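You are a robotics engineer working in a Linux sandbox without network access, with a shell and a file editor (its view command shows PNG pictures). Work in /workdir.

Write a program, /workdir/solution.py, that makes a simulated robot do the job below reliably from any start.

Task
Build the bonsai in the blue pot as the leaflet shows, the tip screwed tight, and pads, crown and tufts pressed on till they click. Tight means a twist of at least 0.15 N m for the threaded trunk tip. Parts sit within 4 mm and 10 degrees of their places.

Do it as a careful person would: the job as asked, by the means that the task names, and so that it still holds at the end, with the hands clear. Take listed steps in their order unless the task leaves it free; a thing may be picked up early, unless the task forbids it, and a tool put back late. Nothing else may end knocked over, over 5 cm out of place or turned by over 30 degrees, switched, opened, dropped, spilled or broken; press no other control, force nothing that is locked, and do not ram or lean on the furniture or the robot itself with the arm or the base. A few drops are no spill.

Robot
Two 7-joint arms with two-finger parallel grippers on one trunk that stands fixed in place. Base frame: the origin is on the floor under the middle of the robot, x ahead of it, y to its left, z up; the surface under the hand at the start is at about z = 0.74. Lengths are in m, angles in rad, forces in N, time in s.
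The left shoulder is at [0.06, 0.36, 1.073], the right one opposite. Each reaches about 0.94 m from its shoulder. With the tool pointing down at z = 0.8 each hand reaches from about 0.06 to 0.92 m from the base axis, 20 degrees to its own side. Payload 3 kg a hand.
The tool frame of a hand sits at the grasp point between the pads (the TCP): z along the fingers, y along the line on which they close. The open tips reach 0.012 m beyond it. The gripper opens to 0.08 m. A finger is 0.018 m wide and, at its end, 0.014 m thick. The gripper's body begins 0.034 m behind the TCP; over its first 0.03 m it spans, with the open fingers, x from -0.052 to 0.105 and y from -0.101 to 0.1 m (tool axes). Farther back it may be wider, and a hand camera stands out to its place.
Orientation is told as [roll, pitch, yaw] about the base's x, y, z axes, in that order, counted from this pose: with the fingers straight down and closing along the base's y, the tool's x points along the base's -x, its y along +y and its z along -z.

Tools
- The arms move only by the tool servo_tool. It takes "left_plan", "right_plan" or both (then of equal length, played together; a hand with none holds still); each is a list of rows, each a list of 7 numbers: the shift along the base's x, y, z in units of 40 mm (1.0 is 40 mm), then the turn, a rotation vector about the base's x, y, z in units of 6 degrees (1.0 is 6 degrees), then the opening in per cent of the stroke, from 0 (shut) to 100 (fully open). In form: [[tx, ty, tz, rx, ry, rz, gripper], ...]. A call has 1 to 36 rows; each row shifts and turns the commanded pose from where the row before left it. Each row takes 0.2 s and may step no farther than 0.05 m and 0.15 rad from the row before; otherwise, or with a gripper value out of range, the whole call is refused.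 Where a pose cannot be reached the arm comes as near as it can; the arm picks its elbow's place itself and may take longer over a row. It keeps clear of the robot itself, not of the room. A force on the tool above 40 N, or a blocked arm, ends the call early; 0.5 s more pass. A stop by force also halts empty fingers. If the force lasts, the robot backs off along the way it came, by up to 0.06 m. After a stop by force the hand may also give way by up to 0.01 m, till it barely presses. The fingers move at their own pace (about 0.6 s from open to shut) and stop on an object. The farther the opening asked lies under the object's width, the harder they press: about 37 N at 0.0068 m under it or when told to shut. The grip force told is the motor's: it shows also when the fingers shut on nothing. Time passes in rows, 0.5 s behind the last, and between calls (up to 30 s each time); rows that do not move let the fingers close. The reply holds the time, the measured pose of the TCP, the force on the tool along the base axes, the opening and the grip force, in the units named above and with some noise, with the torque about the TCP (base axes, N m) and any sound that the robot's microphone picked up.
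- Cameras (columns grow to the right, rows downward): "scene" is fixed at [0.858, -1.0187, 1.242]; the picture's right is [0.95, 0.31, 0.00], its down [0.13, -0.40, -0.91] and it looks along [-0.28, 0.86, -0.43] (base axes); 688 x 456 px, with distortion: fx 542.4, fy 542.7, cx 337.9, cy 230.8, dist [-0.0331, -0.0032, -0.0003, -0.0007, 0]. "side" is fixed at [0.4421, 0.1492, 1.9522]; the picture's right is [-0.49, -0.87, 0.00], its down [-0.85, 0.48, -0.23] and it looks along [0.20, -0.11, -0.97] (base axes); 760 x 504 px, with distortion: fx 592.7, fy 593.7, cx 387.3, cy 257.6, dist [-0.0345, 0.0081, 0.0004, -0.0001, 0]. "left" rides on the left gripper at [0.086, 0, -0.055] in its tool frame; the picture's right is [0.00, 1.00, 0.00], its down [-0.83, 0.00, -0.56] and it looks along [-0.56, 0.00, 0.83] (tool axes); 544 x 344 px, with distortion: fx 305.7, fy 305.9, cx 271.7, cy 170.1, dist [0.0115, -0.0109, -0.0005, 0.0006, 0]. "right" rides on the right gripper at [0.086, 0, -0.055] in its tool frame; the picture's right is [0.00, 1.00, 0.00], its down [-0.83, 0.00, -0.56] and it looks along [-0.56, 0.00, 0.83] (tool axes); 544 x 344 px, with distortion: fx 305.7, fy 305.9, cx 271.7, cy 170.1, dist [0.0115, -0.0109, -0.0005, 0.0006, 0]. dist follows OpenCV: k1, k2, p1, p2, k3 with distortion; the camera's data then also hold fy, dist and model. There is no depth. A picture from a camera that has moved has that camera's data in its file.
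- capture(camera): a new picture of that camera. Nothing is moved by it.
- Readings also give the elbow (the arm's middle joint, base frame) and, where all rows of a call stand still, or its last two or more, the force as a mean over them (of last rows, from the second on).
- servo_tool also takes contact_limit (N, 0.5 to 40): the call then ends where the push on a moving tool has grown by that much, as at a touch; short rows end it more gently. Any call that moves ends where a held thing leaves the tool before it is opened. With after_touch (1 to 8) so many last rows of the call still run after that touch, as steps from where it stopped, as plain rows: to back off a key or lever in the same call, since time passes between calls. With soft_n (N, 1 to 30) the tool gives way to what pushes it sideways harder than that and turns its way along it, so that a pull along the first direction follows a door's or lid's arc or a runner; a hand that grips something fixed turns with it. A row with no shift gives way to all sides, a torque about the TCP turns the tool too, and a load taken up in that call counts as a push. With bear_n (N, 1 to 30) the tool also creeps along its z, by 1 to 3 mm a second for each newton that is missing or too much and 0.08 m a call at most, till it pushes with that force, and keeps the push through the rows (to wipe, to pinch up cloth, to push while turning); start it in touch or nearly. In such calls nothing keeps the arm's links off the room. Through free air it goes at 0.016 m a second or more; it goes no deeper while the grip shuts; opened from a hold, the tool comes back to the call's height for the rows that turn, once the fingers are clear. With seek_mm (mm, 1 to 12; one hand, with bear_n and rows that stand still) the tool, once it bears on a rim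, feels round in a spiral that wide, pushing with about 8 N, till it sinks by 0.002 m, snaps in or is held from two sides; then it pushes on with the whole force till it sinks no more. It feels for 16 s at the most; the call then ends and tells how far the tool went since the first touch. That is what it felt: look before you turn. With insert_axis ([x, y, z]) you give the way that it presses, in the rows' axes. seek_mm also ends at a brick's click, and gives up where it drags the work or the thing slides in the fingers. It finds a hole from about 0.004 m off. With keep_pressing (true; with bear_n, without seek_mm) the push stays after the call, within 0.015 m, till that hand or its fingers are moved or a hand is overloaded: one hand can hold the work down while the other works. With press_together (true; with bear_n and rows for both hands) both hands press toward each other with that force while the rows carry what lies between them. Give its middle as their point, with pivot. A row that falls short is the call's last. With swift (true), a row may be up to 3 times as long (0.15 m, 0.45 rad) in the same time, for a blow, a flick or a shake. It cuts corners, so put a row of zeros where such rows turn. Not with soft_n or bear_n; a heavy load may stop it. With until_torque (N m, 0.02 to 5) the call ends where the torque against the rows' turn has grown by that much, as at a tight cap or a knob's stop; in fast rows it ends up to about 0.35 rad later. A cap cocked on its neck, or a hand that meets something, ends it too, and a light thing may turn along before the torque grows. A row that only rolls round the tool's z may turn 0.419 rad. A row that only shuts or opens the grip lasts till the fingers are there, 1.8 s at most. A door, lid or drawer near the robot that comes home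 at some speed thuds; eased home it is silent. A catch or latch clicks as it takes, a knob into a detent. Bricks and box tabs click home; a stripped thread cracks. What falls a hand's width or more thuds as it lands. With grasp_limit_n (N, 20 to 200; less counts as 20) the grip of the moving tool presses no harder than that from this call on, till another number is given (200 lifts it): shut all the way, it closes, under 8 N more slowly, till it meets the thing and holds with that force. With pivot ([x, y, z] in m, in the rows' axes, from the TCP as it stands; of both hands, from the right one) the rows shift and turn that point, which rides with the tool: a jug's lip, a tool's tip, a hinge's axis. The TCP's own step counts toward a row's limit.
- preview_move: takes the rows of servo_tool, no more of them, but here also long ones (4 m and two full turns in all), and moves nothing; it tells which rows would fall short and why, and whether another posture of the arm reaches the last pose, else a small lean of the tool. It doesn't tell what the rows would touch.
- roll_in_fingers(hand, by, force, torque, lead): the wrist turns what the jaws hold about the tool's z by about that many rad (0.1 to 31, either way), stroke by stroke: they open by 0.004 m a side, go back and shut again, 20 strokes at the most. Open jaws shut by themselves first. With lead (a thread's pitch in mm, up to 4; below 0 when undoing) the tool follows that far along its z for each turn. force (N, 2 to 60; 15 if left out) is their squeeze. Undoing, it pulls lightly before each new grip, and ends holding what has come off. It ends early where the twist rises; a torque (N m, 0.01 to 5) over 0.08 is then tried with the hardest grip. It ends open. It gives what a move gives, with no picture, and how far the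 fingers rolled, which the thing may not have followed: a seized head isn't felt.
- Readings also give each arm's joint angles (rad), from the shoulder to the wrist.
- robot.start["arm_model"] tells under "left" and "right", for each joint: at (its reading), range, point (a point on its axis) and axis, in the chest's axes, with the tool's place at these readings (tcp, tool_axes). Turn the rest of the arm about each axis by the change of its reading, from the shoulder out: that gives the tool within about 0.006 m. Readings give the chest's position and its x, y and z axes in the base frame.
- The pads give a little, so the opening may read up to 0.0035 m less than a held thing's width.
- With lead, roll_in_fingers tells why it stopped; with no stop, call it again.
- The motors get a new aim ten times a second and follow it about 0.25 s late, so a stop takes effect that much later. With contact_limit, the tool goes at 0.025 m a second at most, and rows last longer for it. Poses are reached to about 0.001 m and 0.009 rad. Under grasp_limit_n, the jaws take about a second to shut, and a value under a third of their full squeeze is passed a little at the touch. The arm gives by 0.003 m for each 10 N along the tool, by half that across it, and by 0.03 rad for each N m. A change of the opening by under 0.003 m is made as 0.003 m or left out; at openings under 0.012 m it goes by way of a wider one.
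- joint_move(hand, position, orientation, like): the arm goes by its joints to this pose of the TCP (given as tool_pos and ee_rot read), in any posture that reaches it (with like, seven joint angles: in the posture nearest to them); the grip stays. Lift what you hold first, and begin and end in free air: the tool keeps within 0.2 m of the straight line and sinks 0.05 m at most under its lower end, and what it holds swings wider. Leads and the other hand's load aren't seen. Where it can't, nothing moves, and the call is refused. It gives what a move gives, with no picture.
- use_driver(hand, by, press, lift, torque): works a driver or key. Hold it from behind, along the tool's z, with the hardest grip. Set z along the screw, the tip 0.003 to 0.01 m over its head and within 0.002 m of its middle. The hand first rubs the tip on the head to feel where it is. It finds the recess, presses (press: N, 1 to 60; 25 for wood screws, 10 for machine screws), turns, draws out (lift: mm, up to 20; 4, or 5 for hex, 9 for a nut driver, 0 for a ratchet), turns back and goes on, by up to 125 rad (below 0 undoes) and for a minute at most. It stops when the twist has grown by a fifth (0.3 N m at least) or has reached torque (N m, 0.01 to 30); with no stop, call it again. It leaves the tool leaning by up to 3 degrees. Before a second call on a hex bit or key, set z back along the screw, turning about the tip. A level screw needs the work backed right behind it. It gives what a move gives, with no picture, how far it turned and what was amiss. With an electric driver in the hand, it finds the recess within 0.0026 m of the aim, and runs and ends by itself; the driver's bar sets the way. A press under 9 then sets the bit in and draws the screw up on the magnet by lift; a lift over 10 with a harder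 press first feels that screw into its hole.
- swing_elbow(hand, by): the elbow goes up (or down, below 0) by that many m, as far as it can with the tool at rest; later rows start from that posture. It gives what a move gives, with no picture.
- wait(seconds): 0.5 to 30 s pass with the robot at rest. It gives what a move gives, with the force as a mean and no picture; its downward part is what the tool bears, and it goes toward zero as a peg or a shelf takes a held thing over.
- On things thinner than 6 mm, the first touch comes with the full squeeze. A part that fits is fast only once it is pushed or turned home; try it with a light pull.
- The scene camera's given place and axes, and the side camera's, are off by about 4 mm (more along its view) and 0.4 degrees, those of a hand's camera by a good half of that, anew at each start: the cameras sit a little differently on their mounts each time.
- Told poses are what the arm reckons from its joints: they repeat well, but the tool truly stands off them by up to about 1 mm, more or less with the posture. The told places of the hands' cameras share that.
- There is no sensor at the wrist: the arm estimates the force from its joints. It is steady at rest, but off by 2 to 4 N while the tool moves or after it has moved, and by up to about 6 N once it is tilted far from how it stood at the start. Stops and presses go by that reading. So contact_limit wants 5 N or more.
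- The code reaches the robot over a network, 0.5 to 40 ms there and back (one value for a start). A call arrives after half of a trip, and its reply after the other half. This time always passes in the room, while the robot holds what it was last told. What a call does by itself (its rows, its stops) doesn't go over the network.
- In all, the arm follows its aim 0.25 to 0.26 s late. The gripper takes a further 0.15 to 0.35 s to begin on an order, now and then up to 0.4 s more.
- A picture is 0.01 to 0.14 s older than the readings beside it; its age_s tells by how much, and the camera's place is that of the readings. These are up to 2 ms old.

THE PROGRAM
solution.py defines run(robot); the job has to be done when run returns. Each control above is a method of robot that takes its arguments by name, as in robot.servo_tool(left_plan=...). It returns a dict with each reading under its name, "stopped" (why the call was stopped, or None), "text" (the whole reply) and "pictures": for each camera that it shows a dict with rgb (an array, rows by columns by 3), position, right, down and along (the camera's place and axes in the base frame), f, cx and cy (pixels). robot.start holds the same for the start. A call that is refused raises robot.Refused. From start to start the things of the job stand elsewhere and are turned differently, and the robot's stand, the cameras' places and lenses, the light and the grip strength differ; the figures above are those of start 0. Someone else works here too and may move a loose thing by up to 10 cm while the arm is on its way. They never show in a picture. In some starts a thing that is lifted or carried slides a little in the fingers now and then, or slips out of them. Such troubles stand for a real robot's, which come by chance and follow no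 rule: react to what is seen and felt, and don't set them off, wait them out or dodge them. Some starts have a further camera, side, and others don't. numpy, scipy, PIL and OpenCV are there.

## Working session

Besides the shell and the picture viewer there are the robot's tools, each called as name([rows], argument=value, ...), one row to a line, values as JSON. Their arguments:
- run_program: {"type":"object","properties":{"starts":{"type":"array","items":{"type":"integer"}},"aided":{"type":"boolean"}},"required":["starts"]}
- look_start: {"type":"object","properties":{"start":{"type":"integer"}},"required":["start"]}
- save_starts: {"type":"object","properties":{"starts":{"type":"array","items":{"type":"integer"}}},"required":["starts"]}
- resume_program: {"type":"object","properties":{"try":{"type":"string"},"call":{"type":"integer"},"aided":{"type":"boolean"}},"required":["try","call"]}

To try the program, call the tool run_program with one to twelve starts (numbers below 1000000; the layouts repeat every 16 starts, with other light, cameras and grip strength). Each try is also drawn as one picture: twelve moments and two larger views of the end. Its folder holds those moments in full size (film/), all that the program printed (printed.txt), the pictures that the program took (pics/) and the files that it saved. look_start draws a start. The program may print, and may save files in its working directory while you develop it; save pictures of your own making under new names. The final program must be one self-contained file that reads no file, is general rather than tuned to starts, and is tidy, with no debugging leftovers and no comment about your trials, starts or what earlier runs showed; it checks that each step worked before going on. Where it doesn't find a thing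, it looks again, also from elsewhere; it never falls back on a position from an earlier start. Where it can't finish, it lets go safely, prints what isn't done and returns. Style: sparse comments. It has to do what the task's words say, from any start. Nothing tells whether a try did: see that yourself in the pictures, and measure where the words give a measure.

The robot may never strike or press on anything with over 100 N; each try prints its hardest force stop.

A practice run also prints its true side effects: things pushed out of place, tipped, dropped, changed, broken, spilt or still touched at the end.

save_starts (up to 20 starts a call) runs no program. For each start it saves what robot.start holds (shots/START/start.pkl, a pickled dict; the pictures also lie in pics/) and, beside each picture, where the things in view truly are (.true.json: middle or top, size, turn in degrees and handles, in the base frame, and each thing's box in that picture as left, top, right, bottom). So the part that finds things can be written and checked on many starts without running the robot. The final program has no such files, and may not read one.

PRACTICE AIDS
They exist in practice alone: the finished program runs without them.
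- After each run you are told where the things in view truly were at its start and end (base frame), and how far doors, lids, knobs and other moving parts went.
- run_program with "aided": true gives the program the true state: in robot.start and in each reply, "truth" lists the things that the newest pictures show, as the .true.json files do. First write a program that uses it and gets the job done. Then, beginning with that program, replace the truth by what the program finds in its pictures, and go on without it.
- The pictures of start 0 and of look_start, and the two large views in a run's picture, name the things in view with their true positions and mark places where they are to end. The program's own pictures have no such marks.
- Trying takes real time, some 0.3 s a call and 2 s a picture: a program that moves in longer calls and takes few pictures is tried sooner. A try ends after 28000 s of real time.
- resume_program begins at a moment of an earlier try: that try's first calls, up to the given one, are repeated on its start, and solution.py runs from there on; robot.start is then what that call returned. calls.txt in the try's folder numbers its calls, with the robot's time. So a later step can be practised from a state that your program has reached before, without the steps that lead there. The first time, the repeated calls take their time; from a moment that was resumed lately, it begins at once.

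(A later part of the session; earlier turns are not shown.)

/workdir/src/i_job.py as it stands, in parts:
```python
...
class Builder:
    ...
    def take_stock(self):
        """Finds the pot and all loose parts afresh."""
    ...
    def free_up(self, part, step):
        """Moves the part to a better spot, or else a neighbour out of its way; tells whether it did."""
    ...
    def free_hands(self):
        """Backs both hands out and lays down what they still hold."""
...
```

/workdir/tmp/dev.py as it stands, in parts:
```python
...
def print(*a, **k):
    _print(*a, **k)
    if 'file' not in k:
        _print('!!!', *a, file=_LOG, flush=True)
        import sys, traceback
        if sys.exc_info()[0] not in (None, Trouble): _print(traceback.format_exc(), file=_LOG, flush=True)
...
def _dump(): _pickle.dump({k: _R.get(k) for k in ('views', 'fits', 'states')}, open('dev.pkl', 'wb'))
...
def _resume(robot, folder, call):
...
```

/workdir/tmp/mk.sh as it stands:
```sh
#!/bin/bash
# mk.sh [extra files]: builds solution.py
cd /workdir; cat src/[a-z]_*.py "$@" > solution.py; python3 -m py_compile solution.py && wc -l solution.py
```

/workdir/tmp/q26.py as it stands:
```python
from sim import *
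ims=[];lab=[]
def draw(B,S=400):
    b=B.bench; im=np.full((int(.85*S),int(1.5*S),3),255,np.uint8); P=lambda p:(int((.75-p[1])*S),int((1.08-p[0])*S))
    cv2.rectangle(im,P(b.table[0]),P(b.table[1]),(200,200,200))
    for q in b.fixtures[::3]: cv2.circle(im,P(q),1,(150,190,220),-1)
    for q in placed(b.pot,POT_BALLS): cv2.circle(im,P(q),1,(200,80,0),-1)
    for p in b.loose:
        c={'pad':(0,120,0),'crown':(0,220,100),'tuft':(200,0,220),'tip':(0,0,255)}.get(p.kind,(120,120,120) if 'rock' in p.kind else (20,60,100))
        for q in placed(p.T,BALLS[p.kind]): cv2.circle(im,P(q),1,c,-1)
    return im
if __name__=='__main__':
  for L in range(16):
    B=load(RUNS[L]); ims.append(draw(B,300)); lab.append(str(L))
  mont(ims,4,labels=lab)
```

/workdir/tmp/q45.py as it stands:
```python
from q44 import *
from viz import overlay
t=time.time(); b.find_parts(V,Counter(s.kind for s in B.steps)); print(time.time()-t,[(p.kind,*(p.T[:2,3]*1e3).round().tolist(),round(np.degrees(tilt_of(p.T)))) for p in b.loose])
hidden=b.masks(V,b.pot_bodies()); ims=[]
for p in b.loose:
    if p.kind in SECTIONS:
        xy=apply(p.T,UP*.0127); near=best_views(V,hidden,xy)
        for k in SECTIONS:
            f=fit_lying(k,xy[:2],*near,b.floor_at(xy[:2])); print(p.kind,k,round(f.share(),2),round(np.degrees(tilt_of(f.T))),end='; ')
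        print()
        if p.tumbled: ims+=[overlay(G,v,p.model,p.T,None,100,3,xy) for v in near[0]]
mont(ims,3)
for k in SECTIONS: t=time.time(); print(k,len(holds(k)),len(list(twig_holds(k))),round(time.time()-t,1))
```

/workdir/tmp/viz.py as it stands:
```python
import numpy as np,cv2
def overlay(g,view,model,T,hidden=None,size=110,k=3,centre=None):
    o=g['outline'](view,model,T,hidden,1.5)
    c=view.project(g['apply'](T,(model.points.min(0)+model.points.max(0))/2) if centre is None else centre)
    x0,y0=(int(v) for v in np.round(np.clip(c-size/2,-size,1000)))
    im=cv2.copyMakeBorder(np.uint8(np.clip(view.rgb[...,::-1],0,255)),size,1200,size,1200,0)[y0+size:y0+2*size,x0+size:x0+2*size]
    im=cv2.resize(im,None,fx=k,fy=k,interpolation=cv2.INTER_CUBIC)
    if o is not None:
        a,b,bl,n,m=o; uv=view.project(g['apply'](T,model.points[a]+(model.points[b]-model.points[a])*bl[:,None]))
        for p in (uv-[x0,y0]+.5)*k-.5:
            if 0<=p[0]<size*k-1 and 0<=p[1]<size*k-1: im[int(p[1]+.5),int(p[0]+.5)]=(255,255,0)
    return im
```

```bash
cd /workdir; sed -n 331,650p src/i_job.py
```

```text
            if rechecked or bench.looks_bare(swept, views):
                return plan
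            self.retake_stock()

    def shift_pot(self, goal):
        """Lifts the pot a little and sets it down at the goal, or back again where it doesn't stand flat there."""
        bench, way = self.bench, difference(goal, self.bench.pot)
        plan = norm(way[:3]) + 0.1 * abs(way[5]) > 0.01 and self.reach_for_pot(goal)
        if not plan:
            return
        hand, hold, opening = plan.hand, inverse(plan.hold.T), plan.hand.opening
        hand.settle(shifted(bench.pot @ hold, UP * LOW))
        hand.feel(bench.pot @ hold)
        hand.jaws(0)
        if not plan.hold.width - 0.006 < hand.width < plan.hold.width + 0.002:
            raise Trouble("the grip missed the pot")
        for end in (goal, bench.pot):
            way = [nudged(bench.pot, difference(end, bench.pot) * t) @ hold for t in np.linspace(0, 1, 11)]
            hand.rise(0.008, CREEP)
            hand.follow(*((shifted(T, UP * 0.008), SLOW) for T in way[1:]))
            hand.feel(way[-1])
            bench.pot = nudged(end, difference(hand.tool, way[-1]) * [1, 1, 0, 0, 0, 1])
            if hand.width < 0.002 or not bench.fit_pot([hand.look()]).belied(0.55):
                break
        hand.jaws(opening)
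        hand.rise(LOW, 0.01)
        self.refit_pot([hand.look()])
        if norm(bench.pot[:3, 3] - goal[:3, 3]) > 0.015:
            raise Trouble("the pot did not get to its new place")

    def unbar(self, part):
        """Shifts the pot off a part that it bars, and takes the part out from behind it."""
        bench, place = self.bench, part.T[:3, 3].copy()
        spot = self.first_serving(chain([bench.pot], bench.pot_spots(bench.pot, POT_SHIFTS)), [part])
        if spot is not None and spot is not bench.pot:
            self.shift_pot(spot)
            for _ in range(3):
                if part not in bench.loose or norm(part.T[:3, 3] - place) > 0.02 or not self.free_up(part, None):
                    break

    def place_pot(self, fussy):
        """Shifts the pot, not far from its home, where it bars a part or has a seat out of reach or, if fussy, nearly so."""
        bench, steps = self.bench, self.steps[len(self.bench.built):]
        for part in bench.near_pot():
            self.unbar(part)
        near_home = norm(bench.pot[:3, 3] - self.pot_home[:3, 3]) < POT_SHIFTS[0] + 0.004
        stay = bench.pot if near_home or bench.built else self.pot_home
        # the bare stud is a poor handle, so before the tip only its own seat counts
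        things = steps[:1] if steps[0].kind == "tip" else [step for step in steps if step.kind not in SECTIONS]
        things += [part for part in bench.near_pot() if part.T[0, 3] > bench.pot[0, 3] - 0.05]
        demands = [(POT_SHIFTS[:1], AWKWARD, SEAT_MARGIN), (POT_SHIFTS, FEASIBLE, SEAT_MARGIN)] if fussy else []
        for radii, limit, margin in demands + [((), FEASIBLE, 0), (POT_SHIFTS, FEASIBLE, SEAT_MARGIN), (POT_SHIFTS, FEASIBLE, 0)]:
            spot = self.first_serving(chain([stay], bench.pot_spots(self.pot_home, radii)), things, limit, margin)
            if spot is not None:
                break
        self.shift_pot(stay if spot is None else spot)
        bench.reserved = bench.reserved[:0]

    def make_room(self):
        """Rights the parts that have tumbled, and moves aside those that the growing tree would hem in."""
        bench = self.bench
        for _ in range(6):
            if not any(self.free_up(part, None) for part in bench.loose[:] if part.astray):
                break
        for step in {step.kind: step for step in self.steps[len(bench.built) + 1:]}.values():
            for part in bench.parts(step.kind):
                for _ in range(4):
                    if part not in bench.loose or self.plan(part, step, FEASIBLE) or not self.free_up(part, step):
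                        break

    def fetch(self, step):
        """Picks up a part for the step, moving it or its neighbours aside where one grasp won't do."""
        for _ in range(6):
            parts = self.bench.parts(step.kind)[:3]
            if not parts:
                raise Trouble(f"no {step.kind} was found")
            part, plan = next(((part, plan) for part in parts for plan in [self.plan(part, step)] if plan), (None, None))
            if plan and self.take(part, plan):
                return plan
            if not plan and not any(self.free_up(part, step) for part in parts):
                break
        self.bench.snags = self.bench.snags[:0]
        raise Trouble(f"no grasp takes the {step.kind} to its place")

    # -- assembling

    def bring(self, step, plan):
        """Takes the held part to just above its entry; returns the part's pose when seated."""
        hand, bench, views = plan.hand, self.bench, []
        self.move(hand, shifted(plan.goal @ inverse(hand.hold), UP * (step.entry + HIGH)))
        for height in (LOW, 0.014):
            views.append(hand.look())
            self.refit_hold(hand, views[-1])
            seat = self.refit_seat(step, views)
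            goal = seat if step.kind in SECTIONS else untwisted(seat, plan.goal)
            if not hand.clears(shifted(goal @ inverse(hand.hold), UP * (plan.hold.drop + 0.002)), bench.balls(), bench.floor):
                raise Trouble(f"this hold of the {step.kind} leaves the hand no room")
            hand.settle(shifted(goal @ inverse(hand.hold), UP * (step.entry + height)))
        return goal

    @staticmethod
    def lower(hand, goal, by):
        """Lowers the held part till it touches or is `by` above the goal; returns its height above the goal."""
        if height_over(hand, goal) > by:
            hand.feel(shifted(hand.aim, UP * (by - height_over(hand, goal))))
        hand.check_load()
        return height_over(hand, goal)

    def seat_rock(self, hand, step, goal):
        """Feels for the hollow, always next to the deepest spot so far."""
        untried = [np.zeros(3), *ring(0, 0, 0, 1.8, 6), *ring(0, 0, 0, 3.5, 12)]
        deepest, offsets, heights = untried[0], [], []
        for _ in range(6):
            offsets.append(untried.pop(np.linalg.norm(untried - deepest, axis=1).argmin()))
            hand.settle(shifted(goal @ inverse(hand.hold), offsets[-1] * MM + UP * (step.entry + 0.008)))
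            heights.append(self.lower(hand, goal, -0.002))
            if heights[-1] < 0.003:
                return True
            hand.rise(0.012, SLOW)
            if abs(hand.width - hand.gripped) > 0.002:
                raise Trouble(f"the {step.kind} has turned in the fingers")
            self.refit_hold(hand, hand.look())
            deepest = offsets[np.argmin(heights + 0.0002 * np.linalg.norm(offsets, axis=1))]
        return False

    def press_on(self, hand, step, goal):
        hand.clicked = False
        self.lower(hand, goal, -0.002)
        for force in (19, 24, 29):
            if not hand.clicked and height_over(hand, goal) > -0.008:
                hand.check_load()
                hand.press(force, seek=6 * (height_over(hand, goal) > 0.004))
        return hand.clicked or hand.feel(shifted(hand.tool, UP * 0.012)) > 0.005

    def thread(self, hand, step, goal, drop):
        for _ in range(3):
            if self.lower(hand, goal, drop or -0.002) < drop + 0.003:
                return True
            hand.press(9, seek=3)
        return False

    def stand_tip(self, hand, step, goal):
        if self.lower(hand, goal, 0.003) > step.entry - 0.0025:
            hand.press(8, seek=3)
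        return -0.002 < height_over(hand, goal) < step.entry - 0.0025

    def screw_tip(self, step):
        bench, opening = self.bench, 0.04
        tools = shifted(bench.pot @ step.seat, UP * 0.004) @ YAWS @ inverse(pose(DOWNWARD, UP * 0.017))
        costs = [hand.rate(tools, opening + 0.005, bench.balls(), bench.floor, HIGH) for hand in self.hands]
        hand, cost = min(zip(self.hands, costs), key=lambda pair: np.sort(pair[1])[:18].clip(0, 3).sum())
        tool = tools[cost.argmin()]
        hand.opening = opening
        self.move(hand, shifted(tool, UP * LOW))
        tool[:2, 3] = self.refit_seat(step, [hand.look()])[:2, 3]
        hand.settle(shifted(tool, UP * 0.03))
        hand.feel(tool)
        hand.settle(tool)
        hand.jaws(0)
        if not 0.02 < hand.width < 0.029:
            bench.built.remove(step)
            raise Trouble("the tip is not on the stud")
        turned = 0.0
        for squeeze in (26, 26, 35, 50, 50):
            for _ in range(3):
                reply = hand.note(hand.robot.roll_in_fingers(hand=hand.name, by=max(THREAD_TURN + 3 - turned, 8),
                                                             lead=THREAD_LEAD, torque=TIGHT + 0.04))
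                turned += reply["fingers rolled"]
                if reply["stopped"] or turned > THREAD_TURN:
                    break
            stops = 0
            for torque in (TIGHT + 0.1, TIGHT, TIGHT, TIGHT):
                if stops < 2:
                    hand.jaws(opening)
                    hand.turn_wrist(hand.chain.range[6].mean())
                    stops += hand.twist(torque, squeeze)
            hand.opening = opening
            hand.play([np.zeros(6)], grasp_limit_n=200)
            hand.turn_wrist(hand.chain.range[6].mean())
            if stops == 2:
                hand.rise(LOW)
                return hand
        raise Trouble("the tip did not get tight")

    def insert(self, plan, step, goal):
        """Puts the held part home; tells whether it went."""
        if step.kind in SECTIONS:
            return self.thread(plan.hand, step, goal, plan.hold.drop)
        way = self.seat_rock if step.kind in HOLLOWS else self.stand_tip if step.kind == "tip" else self.press_on
        return way(plan.hand, step, goal)

    def place(self, step):
        step.askew = 0.0
        plan = self.fetch(step)
        hand = plan.hand
        for _ in range(3):
            goal = self.bring(step, plan)
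            home = self.insert(plan, step, goal)
            if home:
                self.let_go(hand)
                self.bench.built.append(step)
            hand.rise(max(step.entry - height_over(hand, goal), 0) + LOW, 0.01)
            if home:
                return hand
        raise Trouble(f"the {step.name} did not go home")

    def straighten(self, step):
        """Turns a section to the middle of its play: the jaws shut on a twig's end where that belongs."""
        bench = self.bench
        for _ in range(2):
            if abs(step.askew) * max(norm(nodes[-1][:2]) for nodes in SECTIONS[step.kind][3]) < 1.8:
                return
            visit = Visit((bench.pot @ step.place)[None], bench.balls(), bench.floor, 0.024)
            plan = plan_carry(self.hands, swinging_holds(step.kind), visit)
            if plan is None:
                return
            hand = plan.hand
            hand.opening = plan.hold.width + visit.play
            self.move(hand, shifted(plan.goal @ inverse(plan.hold.T), UP * LOW))
            tool = self.refit_pot([hand.look()]) @ step.place @ inverse(plan.hold.T)
            hand.settle(shifted(tool, UP * 0.02))
            if hand.feel(tool) < 0.003:
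                hand.settle(tool)
                hand.jaws(plan.hold.width - 0.001)
                hand.jaws(plan.hold.width + visit.play)
                step.askew = 0.0
            hand.rise(HIGH, 0.01)
            self.confirm(hand, step)

    def sits(self, step, views, across, above=0.0):
        """Whether the pictures show a built part in its place, or at most that far above it."""
        pot = self.refit_pot(views)
        fit = self.refit_built(step, pot, views, across, 0.004)
        miss = difference(fit.T, pot @ step.seat)[:3]
        miss[2] -= np.clip(miss[2], 0, above + 0.0025 * (step.kind in SECTIONS))
        return fit.share() > 0.55 and norm(miss) < 0.0035

    def confirm(self, hand, step):
        """Checks that a part sits in its place, in doubt also from elsewhere."""
        views, seat = [hand.look()], (self.bench.pot @ step.seat)[:3, 3]
        if not self.sits(step, views, 0.0007) and not self.sits(step, self.look_round(hand, seat, 0.2, 3) + views, 0.002):
            if step.kind != "tip":
                self.bench.built.remove(step)
            raise Trouble(f"the {step.name} does not sit in its place")

    def do(self, step):
        if step not in self.bench.built:
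            hand = self.place(step)
            if step.kind in HOLLOWS or step.kind in SECTIONS:
                self.confirm(hand, step)
        if step.kind in SECTIONS:
            self.straighten(step)
        if step.kind == "tip":
            self.confirm(self.screw_tip(step), step)

    def free_hands(self):
        """Backs both hands out and lays down what they still hold."""
        bench = self.bench
        for hand in self.hands:
            if hand.lost:
                hand.part = None
            if not hand.part and not hand.opening:
                hand.opening = max(hand.width + 0.01, 0.03)
                hand.play([np.zeros(6)], grasp_limit_n=200)
            if hand.tool[2, 3] < bench.floor + 0.26:
                hand.rise(bench.floor + 0.26 - hand.tool[2, 3])
            if hand.part:
                part = hand.part
                spots = np.vstack([bench.free_spots(part, tilt, near) for near in (STAGE, (0.55, 0.4 * hand.side))
                                   for tilt in {0, part.releases[0][0]}])
                costs = hand.rate(spots @ inverse(hand.hold), hand.width + 0.01, bench.balls(), bench.floor, LOW)
                try:
                    self.set_down(hand, spots[costs.argmin()])
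                except Trouble:
                    hand.feel(shifted(hand.tool, UP * (bench.floor + 0.012 - hand.tool[2, 3])))
                    self.let_go(hand)
                    hand.rise(0.25)

    def attempt(self, step, fresh):
        """Tries a step till it is done, taking stock after each trouble; tells whether it is."""
        for count in range(ATTEMPTS):
            try:
                if not fresh:
                    self.free_hands()
                    self.take_stock()
                    if step not in self.bench.built:
                        self.place_pot(fussy=not self.bench.built or count > 3)
                    self.make_room()
                self.do(step)
                return True
            except Exception as trouble:
                print(f"{step.name}: {trouble}")
                fresh = False
        return False

    def build(self):
        done = 0
        while done < len(self.steps) and self.attempt(self.steps[done], fresh=done > 0):
            done += 1
        try:
            self.free_hands()
            for hand in self.hands:
                self.park(hand)
        except Exception as trouble:
            print(f"While withdrawing: {trouble}")
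        missing = [step.name for step in self.steps[done:]]
        print("Not done: " + ", ".join(missing) if missing else "The bonsai is built.")


def height_over(hand, goal):
    return (hand.tool @ hand.hold)[2, 3] - goal[2, 3]


def run(robot):
    Builder(robot).build()
```

```bash
cd /workdir/tmp; sed -i '1i import time' q45.py; python3 q45.py; cat sim.py; cat dev.py; cat x2.py x3.py
```

```text
5.939025402069092 [('crown', 404.0, -201.0, 180), ('pad', 497.0, -344.0, 180), ('pad', 395.0, -393.0, 0), ('pad', 725.0, -418.0, 0), ('pad', 748.0, -183.0, 0), ('pad', 778.0, -283.0, 0), ('pad', 505.0, -418.0, 0), ('pad', 585.0, -198.0, 0), ('pad', 383.0, 22.0, 0), ('tuft', 385.0, -55.0, 0), ('yellow', 452.0, 490.0, 8), ('blue', 533.0, 552.0, 10), ('white', 619.0, 541.0, 2), ('orange', 714.0, 204.0, 95), ('tip', 717.0, 110.0, 100), ('medium rock', 447.0, 36.0, 0), ('small rock', 443.0, -58.0, 0), ('large rock', 397.0, 96.0, 0)]
yellow red 0.44 10; yellow yellow 0.89 9; yellow blue 0.24 113; yellow white 0.48 104; yellow orange 0.39 172; 
blue red 0.23 9; blue yellow 0.24 173; blue blue 0.87 10; blue white 0.5 134; blue orange 0.38 140; 
white red 0.26 103; white yellow 0.27 97; white blue 0.3 100; white white 0.82 3; white orange 0.69 1; 
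orange red 0.22 13; orange yellow 0.25 83; orange blue 0.28 174; orange white 0.63 93; orange orange 0.82 94; 
red 858 119 1.3
yellow 876 140 1.3
blue 879 123 1.2
white 611 30 0.7
orange 584 42 0.7
# dry run of the planning logic on recorded benches
from off import *
import time
g=src('a_base','b_models','c_view','d_arm','e_hand','f_find','g_bench','h_plan','i_job'); globals().update(g)
RUNS={0:'019_start0',3:'021_start3',7:'021_start7',15:'023_start63',**{s%16:f'022_start{s}' for s in (49,50,52,53,54,56,57,58,59,60,61,62)},69:'030_start69',71:'030_start71',79:'030_start79'}
def load(run):
    d,start=pickle.load(open(glob.glob(f'/workdir/runs/{run}*/bench.pkl')[-1],'rb'))
    start['pictures']=pickle.load(open('/workdir/shots/0/start.pkl','rb'))['pictures']
    class R: pass
    R.start=start; B=Dry(R); b=B.bench; b.__dict__.update(d); b.loose=[Part(*p) for p in d['loose'] if not(p[0]=='tuft' and p[1][1,3]>.55)]
    for p in b.loose:
        if p.kind=='tip': p.T=grounded('tip',p.T,b.floor_at(p.T[:2,3]))
    b.map_obstacles(); B.pot_home=b.pot
    return B
class Dry(Builder):
    def take(s,part,plan):
        plan.hand.part=part; plan.hand.hold=plan.hold.T; s.bench.loose.remove(part); s.last=plan; return True
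    def set_down(s,hand,goal):
        p=hand.part; s.out.append(f'[{p.kind} {(p.T[:2,3]*1e3).round()}->{(goal[:2,3]*1e3).round()} {s.last.cost:.1f}]'); p.T=goal; s.bench.loose.append(p); hand.part=None
    def take_stock(s): pass
    def shift_pot(s,goal):
        b=s.bench; w=difference(goal,b.pot)
        if norm(w[:3])+.1*abs(w[5])<.01: return
        sw=b.swept(goal); b.reserved=np.vstack([b.reserved,sw])
        for _ in range(8):
            if not any(map(s.move_aside,b.in_way(sw))): break
        if b.in_way(sw): s.out.append('[POT BLOCKED]'); return
        d=difference(goal,b.pot); s.out.append(f'[POT {(d[:2]*1e3).round()} {np.degrees(d[5]):.0f}]'); b.pot=goal
def state(run,call):
    B=load(run); b=B.bench
    d,home,hs=pickle.loads(pickle.load(open(glob.glob(f'/workdir/runs/{run}*/dev.pkl')[-1],'rb'))['states'][call])
    b.__dict__.update(d); b.loose=[Part(*p) for p in d['loose']]; b.built=B.steps[:d['built']]; B.pot_home=home; b.map_obstacles(); B.out=[]
    return B
if __name__=='__main__':
  for L in map(int,sys.argv[1:]):
    t=time.time(); B=load(RUNS[L]); B.out=[]
    B.place_pot(True); B.out.append(f'({time.time()-t:.0f}s)'); B.make_room(); B.out.append(f'({time.time()-t:.0f}s)')
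    for s in B.steps:
        try: p=B.fetch(s); B.out.append(f'{s.kind[:3]}{p.hand.name[0].upper()}{p.cost:.1f}')
        except Trouble as e: B.out.append(f'FAIL {e}')
        B.bench.built.append(s)
    print(L,f'{time.time()-t:.0f}s',' '.join(B.out),flush=True)


# ================================================================ DEV
import time as _time, pickle as _pickle
np.set_printoptions(precision=1, suppress=True, linewidth=200)
_R = {'calls': 0, 'states': {}}
_LOG = open("log.txt", "w")
def _log(*a):
    print(f"[{_R['r'].get('t', 0):.0f}|{_time.process_time():.0f}|c{_R['calls']}]", *a, flush=True, file=_LOG)
def _p(T): return f"{T[:3, 3] * 1e3} z{T[:3, 2].round(2).tolist()} h{np.degrees(heading(T[:3, 0])):.1f}"
def _d(A, B):
    d = difference(A, B); return f"{d[:3] * 1e3}mm {np.degrees(d[3:])}deg"
def _wrap(cls, name, after):
    f = getattr(cls, name)
    def g(self, *a, **k):
        return after(f, self, *a, **k)
    setattr(cls, name, g)
class _Count:
    def __init__(s, r): s.r = r; s.start = r.start; s.Refused = r.Refused
    def __getattr__(s, k):
        f = getattr(s.r, k)
        def g(**a):
            _R['calls'] += 1
            return f(**a)
        return g
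def _init(f, self, robot):
    f(self, _Count(robot)); _R['r'] = self.hands[0].readings; _R['b'] = self; _R['n'] = 0
_wrap(Builder, '__init__', _init)
def _note(f, self, reply):
    st = str(reply['stopped'])
    if (reply['stopped'] and 'changed by as' not in st) or reply.get('heard') or 'fingers rolled' in reply:
        _log('   ', self.name, 'stopped:', st[:150], '| heard', reply.get('heard'), 'F', reply[self.name + '_force'], 'w', reply[self.name + '_gripper_width'], 'z', reply[self.name + '_tool_pos'][2],
             [(k[-12:], v) for k, v in reply.items() if 'went' in k or 'rolled' in k])
    return f(self, reply)
_wrap(Hand, 'note', _note)
def _look(f, self):
    pic = self.robot.capture(camera=self.name)["pictures"][self.name]
    v = self.view(pic); _R['n'] += 1; v.n = _R['n']
    _R.setdefault('views', {})[v.n] = (self.name, {k: x for k, x in pic.items() if k != 'rgb'}, self.mount.copy(), self.gain.copy(), v.tool, v.width, v.load)
    return v
_wrap(Hand, 'look', _look)
_fit = fit_pose
_fb = fit_best
def fit_best(model, starts, views, hidden, spread, reaches=(5, 3, 2)):
    tag, _R['tag'] = _R.get('tag'), None
    try: fit = _fb(model, starts, views, hidden, spread, reaches)
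    finally: _R['tag'] = tag
    _rec(model, starts[0], views, fit); return fit
def fit_pose(model, start, views, *a, **k):
    return _rec(model, start, views, _fit(model, start, views, *a, **k))
def _rec(model, start, views, fit):
    if _R.get('tag'):
        _log('  ', _R['tag'], [v.n for v in views], _d(fit.T, start), f"share {fit.share():.2f} n{len(fit.seen)} last {fit.seen[-fit.latest:].mean() if fit.latest else 0:.2f} n{fit.latest}")
        _R.setdefault('fits', []).append((_R['tag'], [v.n for v in views], model.points.astype('f4'), model.pieces, start, fit.T))
    return fit
def _tag(name):
    def w(f, self, *a, **k):
        _R['tag'] = name
        try: return f(self, *a, **k)
        finally: _R['tag'] = None
    return w
def _insp(f, self, part):
    f(self, part); _log('inspect', part.kind, _p(part.T), part.sure, part in self.bench.loose, _R['n'])
_wrap(Builder, 'inspect', _insp)
def _perch(f, self, kind, views):
    fit = f(self, kind, views); _log('perched', kind, [v.n for v in views], _p(fit.T), f'{fit.share():.2f} n{len(fit.seen)}')
    _R.setdefault('fits', []).append(('perch', [v.n for v in views], MODELS[kind].points, MODELS[kind].pieces, fit.T, fit.T)); return fit
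_wrap(Bench, 'find_perched', _perch)
for _n in ('refit_part', 'refit_pot', 'refit_built'): _wrap(Builder, _n, _tag(_n[6:]))
_fh = Builder.fit_held
Builder.fit_held = staticmethod(lambda *a: _tag('held')(lambda s, *a: _fh(*a), None, *a))
def _state(self):
    b = self.bench
    return _pickle.dumps((dict(b.__dict__, loose=[(p.kind, p.T) for p in b.loose], built=len(b.built)), self.pot_home,
                          [(h.mount, h.gain, h.aim, h.opening) for h in self.hands]))
def _stock(f, self):
    f(self); b = self.bench
    _log('pot', _p(b.pot), 'mounts', [(h.mount * 1e3) for h in self.hands])
    _log('loose', len(b.loose), [(p.kind, *(p.T[:2, 3] * 1e3).round().astype(int).tolist(), round(np.degrees(tilt_of(p.T)))) for p in b.loose])
    _R['states'][_R['calls']] = _state(self)
    if 'bench' not in _R:
        _R['bench'] = _pickle.dumps((dict(b.__dict__, loose=[(p.kind, p.T) for p in b.loose], built=[]), {k: v for k, v in self.hands[0].robot.start.items() if k != 'pictures'}))
        open('bench.pkl', 'wb').write(_R['bench'])
_wrap(Builder, 'take_stock', _stock)
def _take(f, self, part, p):
    T = p.hold.T
    _log('plan', part.kind, p.hand.name, f"cost {p.cost:.2f} lean {np.degrees(np.arctan2(-T[0, 2], -T[2, 2])):.0f} w {p.hold.width * 1e3:.0f} at {apply(T, grip_point(part.kind)) * 1e3} drop {p.hold.drop * 1e3:.0f}", 'from', _p(p.start @ inverse(T)), 'to', _p(p.goal @ inverse(T)))
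    r = f(self, part, p)
    _log('  took' if r else '  REPLAN', part.kind, 'w', p.hand.width, 'grip', p.hand.readings[p.hand.name + '_finger_force'])
    return r
_wrap(Builder, 'take', _take)
def _say(name, text):
    def w(f, self, *a, **k):
        _log('>>', name, text(self, *a)); return f(self, *a, **k)
    _wrap(Builder, name, w)
_say('move_aside', lambda s, p, *a: (p.kind, p.T[:2, 3] * 1e3))
_say('shift_pot', lambda s, T: _d(T, s.bench.pot))
def _bare(f, self, balls, views):
    r = f(self, balls, views); _log('looks_bare', r, [v.n for v in views]); return r
_wrap(Bench, 'looks_bare', _bare)
def _fp(f, self, views):
    tag, _R['tag'] = _R.get('tag'), _R.get('tag') or 'gripped'
    try: return f(self, views)
    finally: _R['tag'] = tag
_wrap(Bench, 'fit_pot', _fp)
_say('make_room', lambda s: '')
_say('confirm', lambda *a: '')
_say('straighten', lambda s, st: round(np.degrees(st.askew), 1))
_wrap(Hand, 'raise_elbow', lambda f, s: (lambda q, c: (f(s), _R['calls'] > c + 1 and _log('    elbow', _R['calls'] - c, s.name, q.round(2).tolist(), s.joints.round(2).tolist())))(s.joints, _R['calls']))
_lower = Builder.lower
def _lw(hand, goal, by):
    h = _lower(hand, goal, by); _R['goal'] = goal
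    _log(f'  lowered to {h * 1e3:.1f} (asked {by * 1e3:.0f}) off', _d(hand.tool @ hand.hold, goal), 'F', hand.readings[hand.name + '_force'], 'w', hand.width); return h
Builder.lower = staticmethod(_lw)
def _press(f, self, force, seek=0):
    f(self, force, seek); _log(f'  pressed {force} seek {seek} off', _d(self.tool @ self.hold, _R['goal']), 'F', self.readings[self.name + '_force'], 'w', self.width)
_wrap(Hand, 'press', _press)
def _do(f, self, step):
    _log('==', self.steps.index(step), step.name); _R['states'][_R['calls']] = _state(self); f(self, step)
_wrap(Builder, 'do', _do)
_print = print
def print(*a, **k):
    _print(*a, **k)
    if 'file' not in k:
        _print('!!!', *a, file=_LOG, flush=True)
        import sys, traceback
        if sys.exc_info()[0] not in (None, Trouble): _print(traceback.format_exc(), file=_LOG, flush=True)
def _rt(f, self, tools, goal):
    try: f(self, tools, goal)
    finally:
        q = self.chain.solve(goal[None])[0][0]
        if np.abs(q - self.joints).max() > 0.8 or norm(difference(self.tool, goal)[:3]) > 0.003:
            _log('    travel', self.name, _d(self.tool, goal), 'ik', q.round(2).tolist(), 'real', self.joints.round(2).tolist())
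_wrap(Hand, 'run_through', _rt)
_run = run
def _dump(): _pickle.dump({k: _R.get(k) for k in ('views', 'fits', 'states')}, open('dev.pkl', 'wb'))
def run(robot):
    try: _run(robot)
    finally: _dump()
def _resume(robot, folder, call):
    start = _pickle.load(open(f'/workdir/runs/{folder}/bench.pkl', 'rb'))[1]
    start['pictures'] = _pickle.load(open('/workdir/shots/0/start.pkl', 'rb'))['pictures']
    d, home, hs = _pickle.loads(_pickle.load(open(f'/workdir/runs/{folder}/dev.pkl', 'rb'))['states'][call])
    class R:
        def __getattr__(s, k): return getattr(robot, k)
    r = R(); r.start = start
    B = Builder(r)
    B.hands[0].readings.update(robot.start)
    b = B.bench; b.__dict__.update(d); b.loose = [Part(*p) for p in d['loose']]; b.built = B.steps[:d['built']]; B.pot_home = home; b.map_obstacles()
    for h, (m, g, aim, o) in zip(B.hands, hs):
        h.mount[:] = m; h.gain[:] = g; h.aim = aim; h.opening = o; h.camera = pose(np.array([[0, 1, 0], [-.8305, 0, -.557], [-.557, 0, .8305]]).T, [.086, 0, -.055])
    _R['calls'] = call; _R['bench'] = 1
    open('bench.pkl', 'wb').write(open(f'/workdir/runs/{folder}/bench.pkl', 'rb').read())
    return B
def run(robot):
    B=_resume(robot,'042_start103',56); b=B.bench; _R['calls']=135
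    for h in B.hands: h.aim=h.tool; h.opening=h.width
    try:
        B.free_hands(); B.take_stock()
        for kind,i,angle,h,near in (('pad',2,120,.13,(.45,-.3)),('tuft',0,120,.13,(.42,-.1)),('blue',0,100,.11,(.62,-.3)),('orange',0,95,.1,(.45,.2)),
                                  ('red',0,100,.14,(.45,.25))):
            try: tumble(B,b.parts(kind)[i],angle,h,np.array(near))
            except Trouble as e: print(e); B.free_hands()
        B.take_stock()
    finally: _dump()
def tumble(B,part,angle,h,near):
    b=B.bench; spots=b.free_spots(part,0,near); balls=b.balls([part])
    spots=sorted(spots,key=lambda T:norm(T[:2,3]-near))[:10]
    poses=np.array([shifted(pose(turn(yawed(a)[:,0]*np.radians(angle))@T[:3,:3],T[:3,3]),UP*h) for T in spots for a in np.arange(36)*np.pi/18])
    plan=plan_carry(B.hands,holds(part.kind)[:150],B.at_part(part,balls),Visit(poses,balls,b.floor,0.02),enough=3.5)
    if not plan: return _log('no plan',part.kind)
    hand=plan.hand
    if not B.take(part,plan): return
    B.move(hand,plan.goal@inverse(hand.hold)); hand.jaws(hand.width+.025); hand.part=None
    part.T=pose(None,[*plan.goal[:2,3],b.floor]); b.loose.append(part); hand.rise(.12); _log('dropped',part.kind,part.T[:2,3]*1e3)
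```

```bash
cd /workdir/tmp; cat q41.py; cat syn.py; ls ../runs | tail -25; (time timeout 550 python3 q41.py $(ls ../runs | grep -E '^042_start' ) ) 2>&1 | cut -c1-400
```

```text
from syn import *
for k in ('pad','crown','tuft','large rock','small rock'):
    H=holds(k,.009); print(k,len(H),sorted({round(float(np.degrees(np.arctan2(-h.T[0,2],-h.T[2,2])))) for h in H}))
for r in sys.argv[1:]: print(r,dry(load(r)),flush=True)
# dry runs on perturbed layouts: syn.py first last
from sim import *
from q26 import draw
def make(seed):
    rng=np.random.default_rng(seed); B=load(RUNS[seed%16]); b=B.bench
    SH=np.array([[.06,.36],[.06,-.36]])
    def reach(xy): return np.linalg.norm(SH-xy,axis=1).min()
    for p in b.loose:
        if p.kind=='tip' and p.T[1,3]<-.5: p.T=grounded('tip',pose(p.T[:3,:3],[.7,.55,.75]),b.floor)
    def ok(balls,others,gap):
        lo,hi=b.table
        return ball_gap([balls],others)[0]>gap and np.all(balls[:,:2]>lo+.01) and np.all(balls[:,:2]<hi-.01)
    flat=b.fixtures*[1,1,0,1]
    F=lambda x:x*[1,1,0,1]
    small=[p for p in b.loose if p.kind not in SECTIONS and not b.on_board(p.T[:2,3],.02)]
    keep=[p for p in b.loose if p not in small]
    for _ in range(200):
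        T=nudged(b.pot,np.r_[rng.uniform(-.04,.04,2),0,0,0,rng.uniform(-np.pi,np.pi)])
        if T[0,3]<.78 and ok(F(placed(T,POT_BALLS)),np.vstack([flat]+[F(placed(p.T,BALLS[p.kind])) for p in keep]),.012): b.pot=T; break
    places=[p.T[:2,3].copy() for p in small]; rng.shuffle(places); done=keep[:]
    for p,xy in zip(small,places):
        others=np.vstack([flat,F(placed(b.pot,POT_BALLS))]+[F(placed(q.T,BALLS[q.kind])) for q in done])
        for k in range(400):
            to=xy+rng.normal(0,.03+k*.0005,2); T=pose(yawed(rng.uniform(0,6.3))@p.T[:3,:3],[*to,p.T[2,3]])
            if reach(to)<.88 and not b.on_board(to,.02) and ok(F(placed(T,BALLS[p.kind])),others,.02): p.T=T; break
        done.append(p)
    for p in keep:
        if p.kind in SECTIONS and tilt_of(p.T)<.05 and not b.on_board(p.T[:2,3],.02):
            others=np.vstack([flat,F(placed(b.pot,POT_BALLS))]+[F(placed(q.T,BALLS[q.kind])) for q in b.loose if q is not p])
            for k in range(50):
                T=nudged(p.T,np.r_[rng.normal(0,.03,2),0,0,0,rng.uniform(-np.pi,np.pi)])
                if reach(T[:2,3])<.86 and ok(F(placed(T,BALLS[p.kind])),others,.01): p.T=T; break
    B.pot_home=b.pot
    return B
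def dry(B):
    t=time.time(); B.out=[]; fails=0
    B.place_pot(True); B.out.append(f'({time.time()-t:.0f}s)'); B.make_room(); B.out.append(f'({time.time()-t:.0f}s)')
    for s in B.steps:
        for k in range(2):
            try: p=B.fetch(s); B.out.append(f'{s.kind[:3]}{p.hand.name[0].upper()}{p.cost:.1f}' if p.cost>2 else '.'); break
            except Trouble as e:
                B.out.append(f'{"FAIL" if k else "retry"} {s.kind}'); fails+=k
                if not k: B.place_pot(False); B.make_room()
        if fails: break
        B.bench.built.append(s)
    return f'{"BAD" if fails else "ok"} {time.time()-t:.0f}s '+' '.join(B.out)
if __name__=='__main__':
    for seed in (range(int(sys.argv[1]),int(sys.argv[2])) if len(sys.argv)==3 else map(int,sys.argv[2:])):
        print(seed,dry(make(seed)),flush=True)
039_start101
039_start102
039_start111
039_start96
039_start97
039_start98
039_start99
040_start102
041_start100
041_start102
041_start105
041_start106
041_start107
041_start108
041_start109
041_start110
042_start100
042_start103
042_start104
042_start109
042_start112
042_start113
043_start100
044_start103
045_start103
pad 23 [-49, -43, -36, -29, -22, -15, -8, 0, 8, 15, 22, 29]
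crown 35 [-49, -43, -36, -29, -22, -15, -8, 0, 8, 15, 22, 29]
tuft 23 [-49, -43, -36, -29, -22, -15, -8, 0, 8, 15, 22, 29]
large rock 67 [-55, -49, -43, -36, -29, -22, -15, -8, 0, 8, 15, 22, 29, 36]
small rock 48 [-55, -49, -43, -36, -29, -22, -15, -8, 0, 8, 15, 22, 29]
042_start100 ok 118s [tuft [600.  27.]->[523.   7.] 0.2] [small rock [639. -31.]->[523.  52.] 0.1] [large rock [595. 143.]->[ 628. -128.] 0.2] [POT [-80.   0.] 0] [tip [863.  -1.]->[ 538. -278.] 3.5] [POT [40.  0.] 0] (44s) [white [848. 427.]->[ 568. -203.] 2.5] (61s) . . . . . redL2.0 . . . . . . . . . . padL2.4 . . .
042_start103 ok 80s (9s) [tip [717. 110.]->[ 493. -188.] 2.6] (27s) . . . . . redL2.0 . . . . . . . . . . . . . .
042_start104 ok 72s (8s) [orange [712. -41.]->[368.  40.] 2.1] (21s) . . . . . . . . . . tipL3.2 . . . . . . . . .
042_start109 ok 91s [pad [545.  37.]->[503. -38.] 0.2] [POT [-80.   0.] 20] (33s) (41s) . . . . . redL2.2 . . . . tipL2.6 . . . . . . . . .
042_start112 ok 99s [pad [583. -93.]->[ 640. -325.] 0.2] [medium rock [597. -27.]->[ 715. -295.] 0.1] [POT [-69. -40.] 0] (45s) [red [876. 216.]->[580. 455.] 1.6] (56s) . . . . tufL2.7 . . . . . tipR2.4 . . . . . . . . .

real	9m10.015s
user	9m3.632s
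sys	0m0.283s
```

```bash
cd /workdir; tail -3 runs/045_start103/calls.txt | cut -c1-200; cat > tmp/x2.py <<'E'
def run(robot):
    B=_resume(robot,'045_start103',363); b=B.bench
    for h in B.hands: h.aim=h.tool; h.opening=h.width
    try:
        for k in range(3):
            try:
                B.free_hands(); B.take_stock()
                for _ in range(7):
                    if not any(B.free_up(part, None) for part in b.loose[:] if part.astray): break
                break
            except Trouble as e: print(e)
    finally: _dump()
E
bash tmp/mk.sh tmp/dev.py tmp/x2.py
```

```text
361 661.0 s capture
362 664.8 s servo_tool
363 664.8 s capture
2453 solution.py
```

resume_program(try="045_start103", call=363)

```text
start 103: the program ran to its end; ended at 1915 s after 543 calls; force stops 1, the hardest at 40 N; side effects: pine tuft on the floor; picture: runs/046_start103/film.png
truly, at the start (base frame, m): glazed pot middle [0.591, 0.015, 0.839], turned -89.0 degrees; large rock middle [0.396, 0.103, 0.76], turned -67.0 degrees; medium rock middle [0.449, 0.036, 0.755], turned -103.0 degrees; small rock middle [0.444, -0.059, 0.753], turned -47.0 degrees; thickest trunk section middle [0.446, 0.329, 0.768], turned -176.0 degrees; thick trunk section middle [0.419, 0.521, 0.759], turned 131.0 degrees; medium trunk section middle [0.415, 0.209, 0.767], turned -94.0 degrees; thin trunk section middle [0.678, 0.39, 0.759], turned 104.0 degrees; thinnest trunk section middle [0.539, 0.241, 0.768], turned 7.0 degrees; blossom tuft middle [0.385, -0.054, 0.75], turned -159.0 degrees; blossom tuft middle [0.754, 0.062, 0.75], turned 133.0 degrees; foliage pad middle [0.382, 0.023, 0.75], turned -76.0 degrees; foliage pad middle [0.411, -0.137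, 0.75], turned -92.0 degrees; foliage pad middle [0.585, -0.2, 0.75], turned 57.0 degrees; foliage pad middle [0.748, -0.184, 0.75], turned 63.0 degrees; foliage pad middle [0.395, -0.392, 0.75], turned -96.0 degrees
truly, at the end (base frame, m): glazed pot middle [0.591, 0.015, 0.839], turned -89.0 degrees; large rock middle [0.396, 0.103, 0.76], turned -67.0 degrees; medium rock middle [0.449, 0.036, 0.755], turned -103.0 degrees; small rock middle [0.444, -0.059, 0.753], turned -47.0 degrees; thickest trunk section middle [0.68, 0.363, 0.759], turned 164.0 degrees; thick trunk section middle [0.419, 0.522, 0.759], turned 132.0 degrees; medium trunk section middle [0.505, 0.566, 0.756], turned 60.0 degrees; thin trunk section middle [0.636, 0.528, 0.759], turned 149.0 degrees; thinnest trunk section middle [0.709, 0.236, 0.752], turned 75.0 degrees; blossom tuft middle [0.385, -0.054, 0.75], turned -159.0 degrees; blossom tuft middle [0.732, -0.625, 0.014], turned 37.0 degrees; foliage pad middle [0.382, 0.023, 0.75], turned -76.0 degrees; foliage pad middle [0.453, -0.281, 0.75], turned -15.0 degrees; foliage pad middle [0.585, -0.2, 0.75], turned 57.0 degrees; foliage pad middle [0.748, -0.184, 0.75], turned 63.0 degrees; foliage pad middle [0.395, -0.392, 0.75], turned -96.0 degrees
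```

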